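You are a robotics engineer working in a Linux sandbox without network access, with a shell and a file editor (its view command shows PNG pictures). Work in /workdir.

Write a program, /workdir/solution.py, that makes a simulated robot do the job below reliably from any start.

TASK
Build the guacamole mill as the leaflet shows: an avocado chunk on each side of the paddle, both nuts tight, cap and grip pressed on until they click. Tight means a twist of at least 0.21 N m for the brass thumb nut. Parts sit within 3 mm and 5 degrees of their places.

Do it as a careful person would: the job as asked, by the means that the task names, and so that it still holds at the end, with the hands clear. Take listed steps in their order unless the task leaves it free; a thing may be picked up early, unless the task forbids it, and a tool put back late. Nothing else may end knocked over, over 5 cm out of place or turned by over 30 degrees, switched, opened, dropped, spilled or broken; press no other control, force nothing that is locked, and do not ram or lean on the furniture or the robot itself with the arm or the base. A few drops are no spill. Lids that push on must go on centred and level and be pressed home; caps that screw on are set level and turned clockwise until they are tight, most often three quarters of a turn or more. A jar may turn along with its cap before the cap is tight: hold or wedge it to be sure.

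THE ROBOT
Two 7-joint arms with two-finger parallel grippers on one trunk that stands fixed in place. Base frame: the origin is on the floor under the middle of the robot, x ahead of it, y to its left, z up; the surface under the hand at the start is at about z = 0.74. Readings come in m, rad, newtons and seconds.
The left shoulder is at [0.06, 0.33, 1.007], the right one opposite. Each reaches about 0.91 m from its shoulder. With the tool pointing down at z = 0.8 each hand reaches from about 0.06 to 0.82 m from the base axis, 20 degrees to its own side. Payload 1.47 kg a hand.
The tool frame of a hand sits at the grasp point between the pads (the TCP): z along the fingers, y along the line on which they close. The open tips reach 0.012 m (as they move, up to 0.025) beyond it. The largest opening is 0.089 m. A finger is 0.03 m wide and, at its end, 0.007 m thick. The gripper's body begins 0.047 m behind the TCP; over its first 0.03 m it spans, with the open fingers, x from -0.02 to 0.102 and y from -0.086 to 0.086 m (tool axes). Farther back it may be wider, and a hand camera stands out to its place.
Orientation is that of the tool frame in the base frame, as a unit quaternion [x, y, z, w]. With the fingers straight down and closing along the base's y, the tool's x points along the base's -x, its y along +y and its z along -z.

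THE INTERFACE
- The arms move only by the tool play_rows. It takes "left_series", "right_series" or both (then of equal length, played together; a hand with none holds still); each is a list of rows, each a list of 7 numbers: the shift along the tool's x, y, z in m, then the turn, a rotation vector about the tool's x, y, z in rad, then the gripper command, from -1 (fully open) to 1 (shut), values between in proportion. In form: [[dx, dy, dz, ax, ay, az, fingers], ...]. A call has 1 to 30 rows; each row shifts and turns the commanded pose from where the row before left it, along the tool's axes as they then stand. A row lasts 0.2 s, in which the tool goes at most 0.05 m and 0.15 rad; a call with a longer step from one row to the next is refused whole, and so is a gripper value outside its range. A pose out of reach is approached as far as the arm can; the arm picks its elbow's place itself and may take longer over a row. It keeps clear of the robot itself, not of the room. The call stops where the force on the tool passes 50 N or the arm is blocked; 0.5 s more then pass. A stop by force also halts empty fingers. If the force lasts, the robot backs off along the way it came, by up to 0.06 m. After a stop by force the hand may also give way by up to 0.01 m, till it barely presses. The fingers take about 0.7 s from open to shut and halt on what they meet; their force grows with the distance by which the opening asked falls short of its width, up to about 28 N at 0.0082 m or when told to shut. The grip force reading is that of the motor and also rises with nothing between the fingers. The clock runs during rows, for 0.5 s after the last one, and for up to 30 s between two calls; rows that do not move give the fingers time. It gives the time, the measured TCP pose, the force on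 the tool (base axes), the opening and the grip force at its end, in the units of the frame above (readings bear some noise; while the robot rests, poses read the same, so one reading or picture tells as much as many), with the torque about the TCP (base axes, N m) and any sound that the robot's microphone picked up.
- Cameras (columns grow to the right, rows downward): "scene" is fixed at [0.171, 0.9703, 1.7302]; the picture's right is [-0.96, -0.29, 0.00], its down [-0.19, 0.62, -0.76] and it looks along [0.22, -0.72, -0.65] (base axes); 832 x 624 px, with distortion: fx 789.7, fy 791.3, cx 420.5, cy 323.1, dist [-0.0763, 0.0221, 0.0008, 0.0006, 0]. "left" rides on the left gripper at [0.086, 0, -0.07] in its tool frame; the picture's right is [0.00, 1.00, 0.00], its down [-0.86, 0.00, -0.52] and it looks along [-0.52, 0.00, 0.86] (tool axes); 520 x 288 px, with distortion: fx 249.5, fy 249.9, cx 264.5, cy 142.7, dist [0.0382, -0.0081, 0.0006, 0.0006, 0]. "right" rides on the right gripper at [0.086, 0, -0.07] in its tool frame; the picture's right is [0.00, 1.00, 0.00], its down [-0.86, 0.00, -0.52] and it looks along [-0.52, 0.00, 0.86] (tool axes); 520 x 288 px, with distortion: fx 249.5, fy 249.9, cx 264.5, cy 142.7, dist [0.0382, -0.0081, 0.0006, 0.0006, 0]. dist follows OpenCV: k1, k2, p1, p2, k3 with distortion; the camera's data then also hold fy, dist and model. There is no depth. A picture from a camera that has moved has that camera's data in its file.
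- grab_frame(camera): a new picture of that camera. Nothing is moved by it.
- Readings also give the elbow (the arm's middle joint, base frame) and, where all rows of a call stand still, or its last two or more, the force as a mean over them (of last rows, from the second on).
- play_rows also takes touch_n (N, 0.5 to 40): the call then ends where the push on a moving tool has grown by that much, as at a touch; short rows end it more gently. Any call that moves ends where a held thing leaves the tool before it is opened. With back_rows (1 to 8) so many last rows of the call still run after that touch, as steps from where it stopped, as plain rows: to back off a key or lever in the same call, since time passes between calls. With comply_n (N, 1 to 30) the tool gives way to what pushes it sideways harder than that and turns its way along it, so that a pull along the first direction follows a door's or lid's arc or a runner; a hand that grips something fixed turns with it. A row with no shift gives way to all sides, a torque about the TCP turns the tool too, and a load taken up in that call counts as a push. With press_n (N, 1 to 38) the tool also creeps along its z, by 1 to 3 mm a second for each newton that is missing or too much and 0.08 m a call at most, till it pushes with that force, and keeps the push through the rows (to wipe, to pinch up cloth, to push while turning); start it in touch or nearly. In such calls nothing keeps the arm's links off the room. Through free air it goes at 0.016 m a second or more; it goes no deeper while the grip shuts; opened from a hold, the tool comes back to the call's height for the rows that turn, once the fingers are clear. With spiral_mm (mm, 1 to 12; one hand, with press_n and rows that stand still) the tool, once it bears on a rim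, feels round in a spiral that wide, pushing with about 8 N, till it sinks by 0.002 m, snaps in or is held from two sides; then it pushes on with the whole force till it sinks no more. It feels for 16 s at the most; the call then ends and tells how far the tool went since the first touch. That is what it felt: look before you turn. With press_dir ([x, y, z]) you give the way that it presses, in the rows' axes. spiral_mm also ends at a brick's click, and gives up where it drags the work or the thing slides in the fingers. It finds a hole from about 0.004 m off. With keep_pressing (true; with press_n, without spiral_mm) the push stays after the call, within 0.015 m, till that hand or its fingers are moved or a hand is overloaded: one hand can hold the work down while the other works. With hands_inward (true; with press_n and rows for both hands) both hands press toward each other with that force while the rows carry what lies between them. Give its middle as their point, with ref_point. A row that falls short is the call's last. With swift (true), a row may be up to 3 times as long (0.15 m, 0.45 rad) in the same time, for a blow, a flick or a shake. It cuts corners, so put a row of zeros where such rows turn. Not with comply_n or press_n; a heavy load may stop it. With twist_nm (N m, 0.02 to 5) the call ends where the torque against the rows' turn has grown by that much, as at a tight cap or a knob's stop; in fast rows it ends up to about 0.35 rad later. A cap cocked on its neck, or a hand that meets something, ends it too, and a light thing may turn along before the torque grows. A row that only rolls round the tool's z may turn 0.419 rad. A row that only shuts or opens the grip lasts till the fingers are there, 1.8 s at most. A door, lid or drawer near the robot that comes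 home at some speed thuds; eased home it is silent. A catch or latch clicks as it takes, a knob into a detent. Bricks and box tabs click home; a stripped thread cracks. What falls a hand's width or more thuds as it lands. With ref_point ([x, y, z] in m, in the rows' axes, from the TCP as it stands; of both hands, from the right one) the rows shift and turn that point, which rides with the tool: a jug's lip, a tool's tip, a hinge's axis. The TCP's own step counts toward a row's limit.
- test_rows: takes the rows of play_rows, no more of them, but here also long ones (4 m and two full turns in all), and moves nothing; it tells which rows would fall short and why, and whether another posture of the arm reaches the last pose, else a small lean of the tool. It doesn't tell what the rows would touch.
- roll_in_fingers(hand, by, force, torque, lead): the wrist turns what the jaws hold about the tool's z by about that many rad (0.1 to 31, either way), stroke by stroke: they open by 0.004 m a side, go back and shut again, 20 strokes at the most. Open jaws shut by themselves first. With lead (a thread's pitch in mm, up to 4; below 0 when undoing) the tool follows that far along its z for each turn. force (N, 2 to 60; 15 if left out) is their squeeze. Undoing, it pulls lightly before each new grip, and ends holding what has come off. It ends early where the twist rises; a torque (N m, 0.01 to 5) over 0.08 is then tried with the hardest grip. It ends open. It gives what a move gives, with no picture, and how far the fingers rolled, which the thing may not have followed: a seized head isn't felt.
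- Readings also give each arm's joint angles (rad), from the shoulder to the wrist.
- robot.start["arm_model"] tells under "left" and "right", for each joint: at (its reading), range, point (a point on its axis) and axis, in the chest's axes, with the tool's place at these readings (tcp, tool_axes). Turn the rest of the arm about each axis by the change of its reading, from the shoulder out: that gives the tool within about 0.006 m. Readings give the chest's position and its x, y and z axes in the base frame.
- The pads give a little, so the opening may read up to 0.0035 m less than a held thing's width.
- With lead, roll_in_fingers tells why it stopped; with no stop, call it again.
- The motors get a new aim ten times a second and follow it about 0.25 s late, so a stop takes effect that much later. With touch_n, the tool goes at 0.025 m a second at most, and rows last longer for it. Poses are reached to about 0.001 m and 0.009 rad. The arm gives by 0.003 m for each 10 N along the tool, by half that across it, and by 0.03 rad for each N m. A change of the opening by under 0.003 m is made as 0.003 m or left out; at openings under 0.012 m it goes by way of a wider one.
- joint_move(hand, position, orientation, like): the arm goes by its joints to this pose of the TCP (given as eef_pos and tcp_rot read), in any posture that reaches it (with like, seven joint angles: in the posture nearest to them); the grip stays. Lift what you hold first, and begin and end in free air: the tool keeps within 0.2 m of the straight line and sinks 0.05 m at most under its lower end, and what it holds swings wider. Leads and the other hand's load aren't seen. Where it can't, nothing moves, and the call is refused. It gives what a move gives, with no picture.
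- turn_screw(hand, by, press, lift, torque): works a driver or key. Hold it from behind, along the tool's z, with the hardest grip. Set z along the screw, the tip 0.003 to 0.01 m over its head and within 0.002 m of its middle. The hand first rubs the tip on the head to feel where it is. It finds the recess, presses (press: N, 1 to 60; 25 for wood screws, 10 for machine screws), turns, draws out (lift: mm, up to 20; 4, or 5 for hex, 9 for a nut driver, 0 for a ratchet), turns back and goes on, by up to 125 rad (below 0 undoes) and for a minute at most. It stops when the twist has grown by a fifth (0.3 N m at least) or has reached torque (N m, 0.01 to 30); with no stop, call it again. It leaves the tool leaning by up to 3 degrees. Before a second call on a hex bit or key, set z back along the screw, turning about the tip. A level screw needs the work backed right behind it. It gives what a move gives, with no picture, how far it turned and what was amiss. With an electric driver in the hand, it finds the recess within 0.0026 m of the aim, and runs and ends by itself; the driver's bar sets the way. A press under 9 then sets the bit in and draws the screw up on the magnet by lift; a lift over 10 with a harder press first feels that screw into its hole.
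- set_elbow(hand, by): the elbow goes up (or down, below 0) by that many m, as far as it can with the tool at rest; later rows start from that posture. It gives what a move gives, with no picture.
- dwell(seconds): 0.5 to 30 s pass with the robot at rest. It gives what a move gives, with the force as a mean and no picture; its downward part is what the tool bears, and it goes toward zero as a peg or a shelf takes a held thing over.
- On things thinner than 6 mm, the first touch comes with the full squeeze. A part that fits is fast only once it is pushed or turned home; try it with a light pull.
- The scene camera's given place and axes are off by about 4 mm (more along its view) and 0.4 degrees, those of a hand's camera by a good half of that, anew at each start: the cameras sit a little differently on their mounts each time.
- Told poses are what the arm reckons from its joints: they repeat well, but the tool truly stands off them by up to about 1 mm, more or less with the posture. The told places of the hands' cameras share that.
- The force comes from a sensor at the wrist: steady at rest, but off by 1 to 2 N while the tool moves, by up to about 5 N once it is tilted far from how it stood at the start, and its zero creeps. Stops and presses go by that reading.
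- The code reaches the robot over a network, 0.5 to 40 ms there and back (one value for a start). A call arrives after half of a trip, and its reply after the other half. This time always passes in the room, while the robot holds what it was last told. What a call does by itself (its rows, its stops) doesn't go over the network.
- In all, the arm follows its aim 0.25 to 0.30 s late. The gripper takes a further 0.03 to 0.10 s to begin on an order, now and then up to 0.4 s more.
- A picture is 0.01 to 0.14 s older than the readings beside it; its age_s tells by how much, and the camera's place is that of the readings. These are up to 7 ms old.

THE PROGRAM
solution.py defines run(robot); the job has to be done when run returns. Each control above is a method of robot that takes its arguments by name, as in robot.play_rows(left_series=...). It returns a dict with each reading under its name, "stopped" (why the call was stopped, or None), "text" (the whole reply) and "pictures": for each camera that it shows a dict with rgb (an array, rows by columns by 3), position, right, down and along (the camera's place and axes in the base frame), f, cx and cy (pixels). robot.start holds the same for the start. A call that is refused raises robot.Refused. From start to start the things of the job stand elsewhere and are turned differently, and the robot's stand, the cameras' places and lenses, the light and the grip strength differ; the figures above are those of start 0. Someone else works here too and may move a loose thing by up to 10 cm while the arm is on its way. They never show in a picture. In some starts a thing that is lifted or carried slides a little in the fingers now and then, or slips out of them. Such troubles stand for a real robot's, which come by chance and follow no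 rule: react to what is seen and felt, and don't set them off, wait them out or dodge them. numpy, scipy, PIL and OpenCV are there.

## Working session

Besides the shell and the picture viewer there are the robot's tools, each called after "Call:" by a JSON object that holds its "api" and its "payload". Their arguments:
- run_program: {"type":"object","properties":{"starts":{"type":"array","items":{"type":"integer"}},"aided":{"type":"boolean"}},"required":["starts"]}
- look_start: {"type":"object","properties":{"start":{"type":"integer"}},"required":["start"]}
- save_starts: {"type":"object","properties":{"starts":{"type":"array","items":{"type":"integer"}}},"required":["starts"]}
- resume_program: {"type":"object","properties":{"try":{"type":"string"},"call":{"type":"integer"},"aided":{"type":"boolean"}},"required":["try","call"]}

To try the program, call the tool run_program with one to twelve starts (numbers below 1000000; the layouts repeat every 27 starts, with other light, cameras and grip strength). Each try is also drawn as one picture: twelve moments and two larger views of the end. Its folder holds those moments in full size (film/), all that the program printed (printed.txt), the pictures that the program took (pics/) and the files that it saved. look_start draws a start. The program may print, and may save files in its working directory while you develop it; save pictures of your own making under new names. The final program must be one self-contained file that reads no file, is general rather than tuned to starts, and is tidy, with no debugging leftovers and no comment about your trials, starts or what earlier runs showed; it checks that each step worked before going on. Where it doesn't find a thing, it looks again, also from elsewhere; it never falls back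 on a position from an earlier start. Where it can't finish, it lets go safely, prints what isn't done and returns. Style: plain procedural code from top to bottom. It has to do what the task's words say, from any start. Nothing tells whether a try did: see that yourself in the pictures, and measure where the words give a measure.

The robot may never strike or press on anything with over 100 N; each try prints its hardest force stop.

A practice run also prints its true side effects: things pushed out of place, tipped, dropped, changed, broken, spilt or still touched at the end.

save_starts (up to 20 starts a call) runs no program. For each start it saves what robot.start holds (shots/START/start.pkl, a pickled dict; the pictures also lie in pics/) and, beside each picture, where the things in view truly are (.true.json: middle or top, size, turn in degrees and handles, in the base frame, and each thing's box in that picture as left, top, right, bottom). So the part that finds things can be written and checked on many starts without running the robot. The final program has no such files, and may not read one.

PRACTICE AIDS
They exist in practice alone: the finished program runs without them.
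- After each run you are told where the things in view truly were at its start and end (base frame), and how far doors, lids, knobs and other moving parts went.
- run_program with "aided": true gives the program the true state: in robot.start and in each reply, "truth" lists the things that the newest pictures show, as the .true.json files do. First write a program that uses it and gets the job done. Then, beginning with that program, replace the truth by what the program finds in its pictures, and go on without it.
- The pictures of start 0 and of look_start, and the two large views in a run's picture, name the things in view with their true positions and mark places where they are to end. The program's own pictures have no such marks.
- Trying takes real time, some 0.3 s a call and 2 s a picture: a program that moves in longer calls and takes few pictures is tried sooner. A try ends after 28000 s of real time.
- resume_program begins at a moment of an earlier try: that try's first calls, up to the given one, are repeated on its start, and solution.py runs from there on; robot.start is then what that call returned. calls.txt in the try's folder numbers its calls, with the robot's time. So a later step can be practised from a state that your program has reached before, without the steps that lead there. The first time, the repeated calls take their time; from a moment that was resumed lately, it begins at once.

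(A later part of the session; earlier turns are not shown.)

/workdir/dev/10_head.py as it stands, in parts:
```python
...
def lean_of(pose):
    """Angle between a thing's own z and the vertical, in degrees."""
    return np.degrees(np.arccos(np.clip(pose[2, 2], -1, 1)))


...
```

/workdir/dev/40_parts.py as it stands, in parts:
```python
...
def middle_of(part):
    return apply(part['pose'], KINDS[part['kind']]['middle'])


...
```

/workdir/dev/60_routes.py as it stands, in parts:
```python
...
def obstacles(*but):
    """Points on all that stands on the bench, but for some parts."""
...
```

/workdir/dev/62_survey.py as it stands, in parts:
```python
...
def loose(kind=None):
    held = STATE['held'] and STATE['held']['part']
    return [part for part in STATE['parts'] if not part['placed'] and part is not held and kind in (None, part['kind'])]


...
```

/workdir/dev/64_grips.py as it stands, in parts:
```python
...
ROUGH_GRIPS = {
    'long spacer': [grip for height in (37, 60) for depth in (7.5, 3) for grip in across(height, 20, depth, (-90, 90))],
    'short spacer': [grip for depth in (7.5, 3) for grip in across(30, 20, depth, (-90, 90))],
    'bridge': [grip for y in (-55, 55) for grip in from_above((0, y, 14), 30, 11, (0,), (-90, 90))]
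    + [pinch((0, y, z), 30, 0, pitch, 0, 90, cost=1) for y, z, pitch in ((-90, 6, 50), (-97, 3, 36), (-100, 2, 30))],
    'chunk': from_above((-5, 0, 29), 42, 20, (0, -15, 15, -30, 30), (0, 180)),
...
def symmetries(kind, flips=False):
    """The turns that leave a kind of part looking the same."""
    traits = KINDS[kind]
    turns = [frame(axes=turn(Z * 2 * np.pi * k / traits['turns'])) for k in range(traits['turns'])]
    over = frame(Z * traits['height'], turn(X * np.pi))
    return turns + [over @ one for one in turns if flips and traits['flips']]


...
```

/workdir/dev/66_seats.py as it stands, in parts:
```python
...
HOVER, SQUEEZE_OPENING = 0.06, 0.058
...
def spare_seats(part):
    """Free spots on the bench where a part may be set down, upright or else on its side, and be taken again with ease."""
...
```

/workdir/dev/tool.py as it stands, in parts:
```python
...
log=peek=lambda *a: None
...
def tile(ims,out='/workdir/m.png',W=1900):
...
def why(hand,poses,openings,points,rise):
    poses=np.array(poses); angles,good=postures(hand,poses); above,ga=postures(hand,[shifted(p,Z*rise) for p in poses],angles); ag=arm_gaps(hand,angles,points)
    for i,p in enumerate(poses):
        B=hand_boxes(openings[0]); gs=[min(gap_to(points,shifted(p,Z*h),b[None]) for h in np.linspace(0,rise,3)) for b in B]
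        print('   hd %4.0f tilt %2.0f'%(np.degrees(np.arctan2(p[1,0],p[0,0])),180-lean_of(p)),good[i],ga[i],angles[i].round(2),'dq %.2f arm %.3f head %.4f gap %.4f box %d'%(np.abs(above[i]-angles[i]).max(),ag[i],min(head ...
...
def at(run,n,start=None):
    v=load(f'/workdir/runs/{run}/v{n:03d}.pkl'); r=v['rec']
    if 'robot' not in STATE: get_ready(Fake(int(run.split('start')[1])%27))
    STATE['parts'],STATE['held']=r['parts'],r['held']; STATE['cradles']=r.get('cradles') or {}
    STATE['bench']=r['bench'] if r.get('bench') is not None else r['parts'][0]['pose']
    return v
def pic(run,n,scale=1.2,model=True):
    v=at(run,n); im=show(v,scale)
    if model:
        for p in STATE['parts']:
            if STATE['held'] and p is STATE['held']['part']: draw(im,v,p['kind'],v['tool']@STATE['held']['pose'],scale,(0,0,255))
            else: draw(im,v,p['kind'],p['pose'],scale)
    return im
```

```bash
cd /workdir; cat /tmp/p1.txt; for r in runs/023_*; do echo $r; cat $r/printed.txt; tail -1 $r/log.txt | cut -c1-20; done
```

```text
18 101s  long s>[-209  -49] lon:r1.3 long s>[-209  -49] lon:r2.8 bow:r0.9 dec:l3.5 hop:l0.8 sie:r3.6 pad:r0.4 chu:r6.4 chu:r10.6 sho:r2.4 sho:r4.4 bridge>[-99 200] bri:r1.9 nut:r2.1 nut:r5.5 cra:r0.9
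3 50s  lon:r1.3 lon:r4.8 dec:l1.2 hop:l0.8 sie:l2.6 pad:r0.4 chu:r5.8 chu:r6.4 sho:r1.0 sho:r4.3 bridge>[-39 360] bri:l0.8 nut:r2.1 nut:r2.1 cra:r0.9
11 60s  lon:r1.3 lon:r1.3 bow:r0.9 dec:l1.2 sie:l2.6 pad:r0.5 chu:r5.8 chu:r8.1 sho:r1.0 sho:r1.0 bridge>[-39 360] bri:l0.8 nut:r2.0 cra:r0.9
14 71s  lon:r1.3 lon:r3.5 bow:r0.9 dec:l1.1 hop:l0.8 sie:l2.6 pad:r0.5 chu:r5.8 chu:r6.4 sho:r1.0 sho:r1.0 bridge>[-39 360] bri:l0.8 nut:r2.2 nut:NOASIDE nut:NOASIDE nut:NOPLAN cra:r0.9
1 56s  lon:r1.3 lon:r1.3 bow:r0.9 dec:l1.7 hop:l0.8 sie:l2.6 pad:r0.4 chu:r6.6 chu:r8.8 sho:r1.0 sho:r1.0 bridge>[-39 360] bri:l0.8 nut:r2.1 cra:r0.9
2 51s  lon:r1.3 lon:r2.9 bow:r0.9 dec:l1.7 hop:l0.8 sie:l2.7 pad:r0.5 chu:r5.8 chu:r5.6 sho:r1.0 sho:r3.9 bridge>[-39 300] bri:l0.8 nut:r2.1 nut:r2.2 cra:r0.8
4 74s  lon:r1.3 lon:r5.1 bow:r0.9 dec:l1.2 hop:l0.8 sie:l2.6 pad:r0.5 chu:r5.9 chu:r5.6 sho:r1.0 sho:r3.8 bridge>[-39 240] bri:l0.8 nut>[ 180 -309] nut:r2.0 nut:r3.0 cra:r0.8
5 66s  lon:r1.3 lon:r1.3 bow:r1.0 dec:l1.2 hop:l0.8 sie:l2.6 pad:r0.5 chu:r5.8 chu:r6.3 sho:r1.0 sho:r2.4 bridge>[-39 240] bri:l0.8 nut:r2.0 cra:r0.8
8 62s  lon:r1.5 lon:r1.3 bow:r0.9 dec:l1.2 hop:l0.8 sie:l2.6 pad:r0.4 chu:r5.8 chu:r6.4 sho:r1.0 sho:r4.6 bridge>[-39 360] bri:l0.8 nut:r2.0 nut:r2.1 cra:r0.9
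9 63s  lon:r1.3 lon:r1.3 bow:r0.9 dec:l1.2 hop:l0.8 sie:l2.6 pad:r0.4 chu:r5.8 chu:r6.4 sho:r1.0 sho:r1.0 bridge>[-39 360] bri:l0.8 nut:r2.1 nut:r2.6 cra:r0.9
10 65s  lon:r1.3 lon:r1.3 bow:r0.9 dec:l1.2 hop:l0.8 sie:r3.6 pad:r0.5 short >[  30 -219] chu:r5.8 chu:r6.4 sho:r0.9 sho:r1.0 bridge>[-99 240] bri:r1.9 nut:r2.0 nut:r2.9 cra:r0.9
12 56s  lon:r1.3 lon:r1.4 bow:r0.9 cap>[-169  370] dec:l1.2 sie:l2.6 pad:r0.5 chu:r5.8 chu:r6.4 sho:r3.4 bridge>[-39 240] bri:r1.9 nut:r2.3 nut:r2.1 cra:r0.9 cap:r3.2
13 52s  lon:r1.3 lon:r1.3 bow:r0.9 dec:l1.2 hop:l0.8 sie:l2.7 pad:r0.5 chu:r5.8 chu:r6.0 sho:r1.0 sho:r1.0 bridge>[-39 300] bri:l0.8 nut:r2.2 cra:r0.8
15 57s  lon:r1.3 lon:r1.3 bow:r0.9 dec:l1.3 hop:l0.8 sie:r3.6 pad:r0.5 chu:r5.6 chu:r6.6 sho:r1.0 sho:r4.9 bridge>[-39 240] bri:l0.8 nut:r2.0 nut:r2.0 cra:r0.8
16 57s  lon:r1.3 lon:r1.3 bow:r0.9 dec:l1.7 hop:l0.8 sie:l2.6 pad:r0.4 chu:r5.8 chu:r6.4 sho:r1.0 sho:r4.4 bridge>[-39 360] bri:l0.8 nut:r2.8 cra:r0.9
19 54s  lon:r1.3 lon:r1.3 bow:r0.9 dec:l1.2 hop:l0.8 sie:l2.6 pad:r0.5 chu:r5.8 chu:r6.4 sho:r1.0 sho:r1.0 bridge>[-39 360] bri:l2.4 nut:r2.2 nut:r2.2 cra:r0.9
20 47s  lon:r1.3 lon:r1.3 bow:r0.9 dec:l1.1 hop:l0.8 sie:l2.6 pad:r0.5 chu:r5.8 chu:r6.4 sho:r4.1 sho:r5.0 bridge>[-39 360] bri:l0.8 nut:r2.0 cra:r0.9
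21 45s  lon:r1.3 lon:r1.3 bow:r0.9 dec:l1.2 hop:l0.8 sie:l2.7 pad:r0.5 chu:r5.8 chu:r5.6 sho:r1.0 sho:r2.4 bridge>[-39 300] bri:l0.8 nut:r2.8 nut:r2.2 cra:r0.8
22 37s  lon:r1.3 lon:r3.9 bow:r0.9 dec:l1.1 hop:l0.8 sie:r3.6 pad:r0.5 chu:r5.8 chu:r6.4 sho:r1.0 sho:r3.7 bridge>[-39 240] bri:r1.9 nut:r2.3 nut:r2.1 cra:r0.9
23 42s  lon:r1.3 lon:r1.3 bow:r0.9 dec:l1.8 hop:l0.8 sie:l2.6 pad:r0.5 chu:r5.8 chu:r6.4 sho:r1.0 sho:r1.0 bridge>[-39 240] bri:r1.9 nut:r2.1 nut:r2.1 cra:r0.9
24 42s  lon:r1.3 lon:r1.3 bow:r0.9 dec:l1.2 hop:l0.8 sie:l2.6 pad:r0.5 chu:r5.8 chu:r6.3 sho:r1.0 sho:r1.0 bridge>[-39 360] bri:l0.8 nut:r2.0 nut:r2.1 cra:r0.9
25 37s  lon:r1.3 lon:r2.8 bow:r0.9 dec:l1.2 hop:l0.8 sie:l2.6 pad:r0.5 chu:r7.1 chu:r7.9 sho:r1.0 sho:r3.6 bridge>[-99 190] bri:r1.9 nut:r2.2 nut:r2.2 cra:r0.9
26 49s  lon:r1.3 lon:r2.7 bow:r0.9 dec:l1.2 hop:l0.8 sie:l2.6 pad:r0.5 short >[  50 -219] chu:r6.4 chu:r7.9 sho:r1.0 sho:r2.4 bridge>[ -59 -219] bri:r0.8 nut:r2.7 nut:NOASIDE nut:NOASIDE nut:NOPLAN cra:r0.9
runs/023_start57
Setback: the robot refused a call: it found no way there; nothing moved.
Setback: the robot refused a call: it found no way there; nothing moved.
Setback: the robot refused a call: it found no way there; nothing moved.
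Setback: the robot refused a call: it found no way there; nothing moved.
Setback: the robot refused a call: it found no way there; nothing moved.
Setback: the robot refused a call: it found no way there; nothing moved.
Setback: no clear route for the right hand.
Not done: short spacer, bridge, nut, crank, cap, grip.
 785.4 #557 join l  
runs/023_start65
Setback: there is no way to take hold of the chunk again.
Setback: the crank does not go into its place.
Setback: the robot refused a call: it found no way there; nothing moved.
Setback: the grip does not click.
Setback: the grip does not click.
Setback: the grip does not click.
Setback: the grip does not click.
Setback: the grip does not click.
Setback: the grip does not click.
Not done: grip.
1629.1 #902 join l  
runs/023_start68
Setback: the robot refused a call: it found no way there; nothing moved.
Setback: the robot refused a call: it found no way there; nothing moved.
Setback: the right hand was stopped (right hand): the held thing left the tool; the commanded pose is now the measured one.
Setback: the bridge does not go into its place.
Setback: the nut does not get tight.
Setback: the fingers did not close on the nut as they should.
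Setback: the fingers did not close on the nut as they should.
Setback: the fingers did not close on the nut as they should.
Setback: the fingers did not close on the nut as they should.
Setback: the fingers did not close on the nut as they should.
Setback: the fingers did not close on the nut as they should.
Not done: nut, crank, cap, grip.
1325.3 #782 join l  
runs/023_start72
Setback: there is no way to move the long spacer aside.
Setback: there is no way to move the long spacer aside.
Setback: there is no way to move the long spacer aside.
Setback: there is no way to move the long spacer aside.
Setback: there is no way to move the long spacer aside.
Setback: there is no way to move the long spacer aside.
Setback: there is no way to move the long spacer aside.
Not done: long spacer, bowl, deck, hopper, sieve, paddle, chunk, short spacer, bridge, nut, crank, cap, grip.
 289.3 #63 join l  [
```

```bash
cd /workdir; grep -v '#' runs/023_start72/log.txt | head -30 | cut -c1-200; cat > /tmp/a.py <<'E'
exec(open('/workdir/dev/tool.py').read())
import re
ns=[int(x) for x in re.findall(r'#(\d+) look',open('runs/023_start72/log.txt').read())]
print(ns)
v=at('023_start72',ns[8])
part=loose('long spacer')
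for p in part:
    print(middle_of(p),lean_of(p['pose']),np.degrees(np.arctan2(p['pose'][1,2],p['pose'][0,2])), len(spare_seats(p)))
    for g in ROUGH_GRIPS['long spacer']:
        T=[p['pose']@o@g['pose'] for o in symmetries('long spacer',True)]; T=[t for t in T if t[2,2]<-0.8]
        T=sorted(T,key=lambda t:t[2,2])[:3]
        why('right',T,[0.026,0.02],obstacles(),HOVER)
    break
tile([pic('023_start72',n,1.6) for n in ns[7:9]])
E
python3 /tmp/a.py | head -30
```

```text
  33.8 base 0.76 [ 0.6542 -0.0996  0.763 ] 0
  33.8 leaflet 1.00 [ 0.8897 -0.0288  0.8713] 0
  33.8 crank 0.85 [ 0.4695 -0.0321  0.7669] 0
  33.8 short spacer 0.95 [ 0.7388 -0.528   0.7818] 0
  33.8 grip 0.95 [ 0.4445 -0.1795  0.7645] 90
  33.8 short spacer 0.94 [ 0.5933 -0.5636  0.7495] 90
  33.8 bowl 0.90 [ 0.681  -0.3203  0.7798] 0
  33.8 deck 0.89 [0.6734 0.1901 0.7669] 0
  33.8 paddle 0.87 [ 0.5721 -0.4457  0.7659] 0
  33.8 bridge 0.86 [ 0.535  -0.1005  0.7681] 0
  33.8 chunk 0.85 [ 0.5629 -0.3006  0.7664] 0
  33.8 chunk 0.85 [ 0.4925 -0.3013  0.7663] 0
  33.8 cap 0.83 [ 0.4893 -0.2252  0.761 ] 0
  33.8 nut 0.83 [ 0.4818 -0.5097  0.759 ] 0
  33.8 nut 0.79 [ 0.4971 -0.4199  0.7589] 0
  33.8 sieve 0.71 [0.5037 0.1036 0.7534] 0
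  33.8 long spacer 0.70 [ 0.8023 -0.4184  0.7497] 90
  33.8 hopper 0.61 [0.5217 0.269  0.8176] 0
  33.8 long spacer 0.66 [ 0.8025 -0.4508  0.7498] 90
  33.8 ===== long spacer checkpoint 18 real 59461
  47.1 close look long spacer [(0.55, array([ 0.8034, -0.4176,  0.7498]), 90), (0.54, array([ 0.8026, -0.4489,  0.7499]), 90)]
  77.4 close look long spacer [(0.56, array([ 0.8036, -0.4178,  0.75  ]), 90), (0.53, array([ 0.8028, -0.4491,  0.7499]), 89)]
  77.4 SETBACK there is no way to move the long spacer aside
  77.4 ===== long spacer checkpoint 25 real 59544
  84.2 close look long spacer [(0.64, array([ 0.8017, -0.4499,  0.75  ]), 90), (0.62, array([ 0.8035, -0.4186,  0.7499]), 90)]
 108.5 close look long spacer [(0.65, array([ 0.8034, -0.4186,  0.7499]), 90), (0.64, array([ 0.8017, -0.4499,  0.75  ]), 90)]
 108.5 SETBACK there is no way to move the long spacer aside
 108.5 ===== long spacer checkpoint 31 real 59600
 115.2 close look long spacer [(0.55, array([ 0.8034, -0.4177,  0.75  ]), 90), (0.54, array([ 0.8026, -0.4491,  0.7499]), 90)]
 143.2 close look long spacer [(0.55, array([ 0.8036, -0.4173,  0.7501]), 90), (0.52, array([ 0.8027, -0.449 ,  0.7499]), 90)]
[5, 7, 9, 11, 13, 16, 18, 21, 23, 24, 25, 27, 29, 30, 31, 33, 35, 36, 37, 39, 41, 42, 43, 45, 47, 48, 49, 51, 53, 54, 55, 57, 59, 60, 61]
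[ 0.8034 -0.4176  0.7498] 90.09578645604086 0.46515830118532797 12
   hd -180 tilt  0 False False [-0.12  1.3   0.    0.57 -0.    1.27  3.02] dq 0.09 arm 0.071 head 0.0023 gap 0.0000 box 1
   hd    0 tilt  0 False False [-0.12  1.29  0.    0.58 -0.    1.26 -0.13] dq 0.09 arm 0.071 head 0.0023 gap 0.0000 box 0
   hd    0 tilt 15 False False [-0.03  1.3   0.    0.58 -0.27  1.25  0.04] dq 0.09 arm 0.056 head -0.0027 gap 0.0000 box 0
   hd    0 tilt  0 False False [-0.12  1.29  0.    0.58 -0.    1.26 -0.13] dq 0.09 arm 0.071 head 0.0023 gap 0.0000 box 0
   hd -180 tilt  0 False False [-0.12  1.3   0.    0.57 -0.    1.27  3.02] dq 0.09 arm 0.071 head 0.0023 gap 0.0000 box 1
   hd -180 tilt 15 False False [-0.03  1.48  0.    0.25 -0.26  1.4  -3.14] dq 0.09 arm 0.056 head -0.0027 gap 0.0000 box 1
   hd -180 tilt  0 False False [-0.12  1.29  0.    0.56 -0.    1.28  3.02] dq 0.09 arm 0.075 head 0.0068 gap 0.0000 box 1
   hd    0 tilt  0 False False [-0.12  1.28  0.    0.57 -0.    1.27 -0.13] dq 0.09 arm 0.075 head 0.0068 gap 0.0000 box 0
   hd    0 tilt 15 False False [-0.03  1.3   0.    0.58 -0.27  1.26  0.04] dq 0.09 arm 0.059 head 0.0017 gap 0.0003 box 0
   hd    0 tilt  0 False False [-0.12  1.28  0.    0.58 -0.    1.27 -0.13] dq 0.09 arm 0.075 head 0.0068 gap 0.0000 box 0
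   hd -180 tilt  0 False False [-0.12  1.29  0.    0.56 -0.    1.28  3.02] dq 0.09 arm 0.075 head 0.0068 gap 0.0000 box 1
   hd -180 tilt 15 False False [-0.03  1.46  0.    0.27 -0.26  1.4  -3.14] dq 0.09 arm 0.059 head 0.0017 gap 0.0003 box 1
   hd -180 tilt  0 False False [-0.11  1.3   0.    0.55 -0.    1.26  3.02] dq 0.09 arm 0.071 head 0.0022 gap 0.0000 box 3
   hd    0 tilt  0 False False [-0.12  1.38  0.    0.4  -0.    1.36 -0.13] dq 0.09 arm 0.055 head 0.0023 gap 0.0000 box 0
   hd    0 tilt 15 True False [-0.04  1.28  0.    0.61 -0.28  1.25  0.04] dq 0.13 arm 0.055 head -0.0026 gap 0.0000 box 0
   hd    0 tilt  0 False False [-0.11  1.3   0.    0.56 -0.    1.26 -0.12] dq 0.09 arm 0.071 head 0.0022 gap 0.0000 box 2
   hd -180 tilt  0 False False [-0.12  1.38  0.    0.4  -0.    1.36  3.01] dq 0.09 arm 0.055 head 0.0023 gap 0.0000 box 1
   hd -180 tilt 15 True False [-0.04  1.28  0.    0.61 -0.28  1.25 -3.1 ] dq 0.13 arm 0.055 head -0.0026 gap 0.0000 box 1
   hd -180 tilt  0 False False [-0.11  1.3   0.    0.55 -0.    1.27  3.02] dq 0.09 arm 0.074 head 0.0067 gap 0.0005 box 3
   hd    0 tilt  0 False False [-0.12  1.38  0.    0.4  -0.    1.36 -0.13] dq 0.09 arm 0.057 head 0.0068 gap 0.0000 box 0
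   hd    0 tilt 15 True False [-0.03  1.28  0.    0.61 -0.28  1.26  0.04] dq 0.14 arm 0.059 head 0.0017 gap 0.0000 box 0
   hd    0 tilt  0 False False [-0.11  1.29  0.    0.56 -0.    1.26 -0.12] dq 0.09 arm 0.074 head 0.0067 gap 0.0005 box 2
   hd -180 tilt  0 False False [-0.12  1.38  0.    0.4  -0.    1.36  3.01] dq 0.09 arm 0.057 head 0.0068 gap 0.0000 box 1
   hd -180 tilt 15 True False [-0.03  1.28  0.    0.61 -0.28  1.26 -3.1 ] dq 0.14 arm 0.059 head 0.0017 gap 0.0000 box 1
```

View /workdir/m.png

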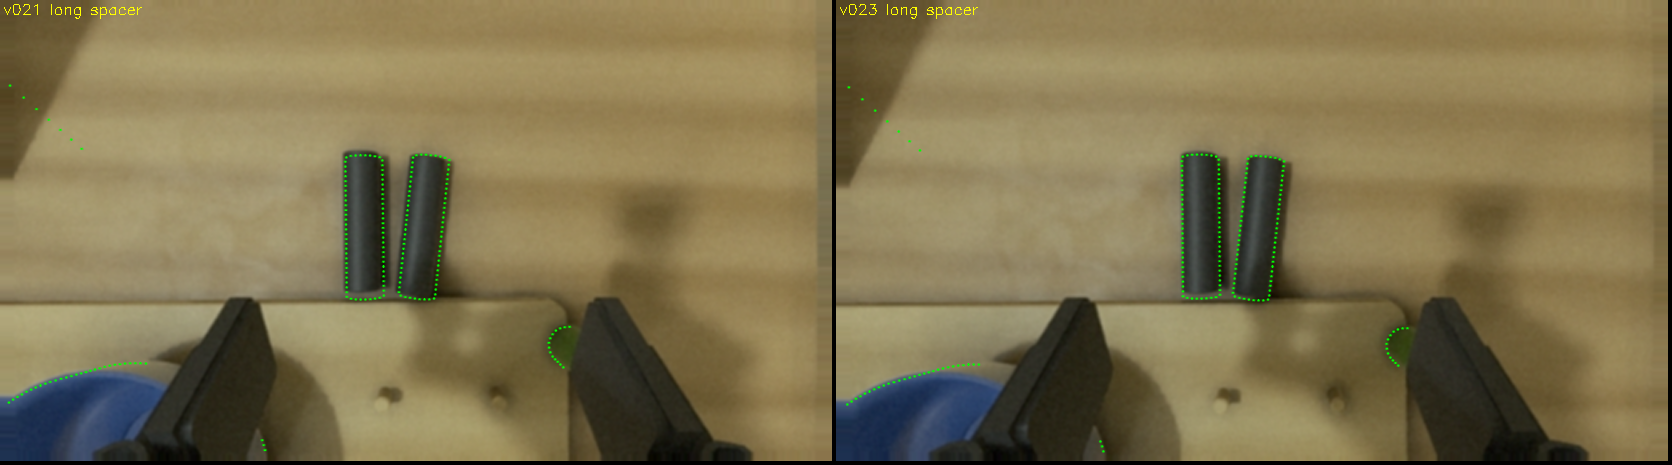

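```bash
cd /workdir; grep -B7 -h 'REFUSED' runs/023_start57/log.txt | cut -c1-150 | head -24; echo; grep -B5 -h 'REFUSED' runs/023_start6[58]/log.txt | cut -c1-150; grep '=====' runs/023_start57/log.txt | awk '{printf "%s %s%s/%s; ", $1,$3,($4=="spacer"?"":""),$(NF-2)}'
```

```text
 530.4 #355 play r {'touch_n': 4} [ 0.6085 -0.5078  0.7906] F [0.3, 0.4, -0.1] T [-0.08, 0.04, -0.02] w 0.0422 0.0  
 532.4 #356 play r {'touch_n': 4} [ 0.6087 -0.5075  0.7705] F [0.2, 0.5, 0.0] T [-0.08, 0.04, -0.01] w 0.0422 0.0  
 533.5 #357 play r  [ 0.6086 -0.5075  0.7705] F [0.1, 0.4, 0.2] T [-0.05, 0.03, -0.01] w 0.0184 28.2  
 533.5 #358 look right
 533.5 in hand 0.89 [ 0.0003  0.0001 -0.0003] [ 0.0218 -0.1473 -0.0306]
 534.9 #359 play r  [ 0.6079 -0.508   0.7826] F [0.4, 0.4, -0.1] T [-0.07, 0.05, -0.04] w 0.0184 28.0  
 536.2 #360 play r  [ 0.6081 -0.5083  0.8303] F [0.3, 0.3, -0.3] T [-0.06, 0.05, -0.03] w 0.0184 27.8  
 536.2 #361 joint_move REFUSED the robot refused a call: it found no way there; nothing moved
--
 560.5 #381 play r {'touch_n': 4} [ 0.6097 -0.5147  0.7908] F [0.2, 0.5, 0.3] T [-0.07, 0.04, 0.0] w 0.0415 0.0  
 562.4 #382 play r {'touch_n': 4} [ 0.6095 -0.5153  0.7708] F [0.3, 0.3, 0.1] T [-0.05, 0.05, -0.01] w 0.0415 0.0  
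 563.5 #383 play r  [ 0.6095 -0.5152  0.7708] F [0.3, 0.3, 0.3] T [-0.05, 0.04, -0.01] w 0.0184 27.7  
 563.5 #384 look right
 563.5 in hand 0.98 [-0.0002  0.0001  0.0001] [ 0.0067  0.5081 -0.1348]
 564.9 #385 play r  [ 0.6094 -0.5151  0.7828] F [0.0, 0.4, 0.0] T [-0.07, 0.02, 0.0] w 0.0184 27.6  
 566.3 #386 play r  [ 0.6092 -0.5155  0.8307] F [0.2, 0.3, -0.2] T [-0.08, 0.03, -0.01] w 0.0184 27.7  
 566.3 #387 joint_move REFUSED the robot refused a call: it found no way there; nothing moved
--
 590.5 #408 play r {'touch_n': 4} [ 0.6097 -0.5065  0.7908] F [0.4, 0.4, 0.0] T [-0.06, 0.05, -0.03] w 0.0415 0.1  
 592.5 #409 play r {'touch_n': 4} [ 0.6094 -0.5063  0.7711] F [0.0, 0.4, 0.2] T [-0.05, 0.02, 0.0] w 0.0415 0.1  
 593.4 #410 play r  [ 0.6095 -0.5063  0.7711] F [0.1, 0.3, 0.2] T [-0.02, 0.03, 0.0] w 0.0184 28.1  
 593.4 #411 look right
 593.4 in hand 0.98 [-0.0003  0.0001 -0.0003] [ 0.0173 -0.1313 -0.0637]
 594.8 #412 play r  [ 0.6094 -0.5066  0.7831] F [0.3, 0.4, -0.1] T [-0.07, 0.03, -0.03] w 0.0184 28.0  

1397.3 #743 play r  [ 0.5129 -0.1047  1.043 ] F [0.6, 1.9, -0.3] T [-0.14, 0.0, -0.07] w 0.0257 27.8  
1397.3 #744 look right
1397.3 in hand 0.53 [0.0001 0.0001 0.    ] [-0.0229 -0.2283 -0.0219]
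1397.3 in hand 0.86 [ 0.0031  0.0001 -0.0013] [ -0.0612 -10.4896  -0.0448]
1399.7 #745 play r  [ 0.5124 -0.105   1.1229] F [0.6, 1.6, -0.6] T [-0.14, 0.0, -0.08] w 0.0257 28.0  
1399.7 #746 joint_move REFUSED the robot refused a call: it found no way there; nothing moved
--
 558.5 #355 look left
 558.5 in hand 0.75 [-0.0001 -0.0005  0.001 ] [0.0215 0.488  0.1679]
 559.9 #356 play l  [0.3939 0.0116 0.7956] F [-0.2, 0.0, -0.3] T [0.08, -0.05, 0.01] w 0.03 28.4  
 561.3 #357 play l  [0.3938 0.0116 0.8437] F [-0.2, 0.1, -0.4] T [0.06, -0.04, 0.03] w 0.03 28.2  
 563.4 #358 play l  [0.3941 0.012  0.9241] F [0.0, -0.1, -0.5] T [0.08, -0.02, 0.01] w 0.03 28.4  
 563.4 #359 joint_move REFUSED the robot refused a call: it found no way there; nothing moved
--
 606.4 #385 look left
 606.4 in hand 0.73 [-0.0004 -0.      0.001 ] [ 0.0291  0.5274 -0.138 ]
 607.8 #386 play l  [0.3941 0.0119 0.7951] F [-0.3, 0.1, -0.5] T [0.06, -0.05, 0.02] w 0.03 27.9  
 609.2 #387 play l  [0.3942 0.0123 0.8433] F [-0.1, 0.1, 0.0] T [0.09, -0.03, 0.01] w 0.03 27.3  
 611.5 #388 play l  [0.3939 0.0118 0.9241] F [0.1, -0.3, -0.4] T [0.11, -0.01, 0.01] w 0.03 27.4  
 611.5 #389 joint_move REFUSED the robot refused a call: it found no way there; nothing moved
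29.8 long/17; 84.5 long/48; 87.5 long/51; 149.7 long/88; 155.0 bowl/92; 189.6 bowl/117; 193.1 deck/120; 245.0 deck/153; 248.2 hopper/155; 281.4 hopper/178; 283.6 sieve/180; 323.3 sieve/204; 325.3 paddle/206; 365.9 paddle/236; 368.2 chunk/239; 405.1 chunk/263; 411.8 chunk/267; 446.2 chunk/291; 450.6 short/295; 517.9 short/345; 519.6 short/347; 545.5 short/370; 575.8 short/396; 605.5 short/423; 636.5 short/449; 670.7 short/477; 708.8 short/499; 746.3 short/527; 
```

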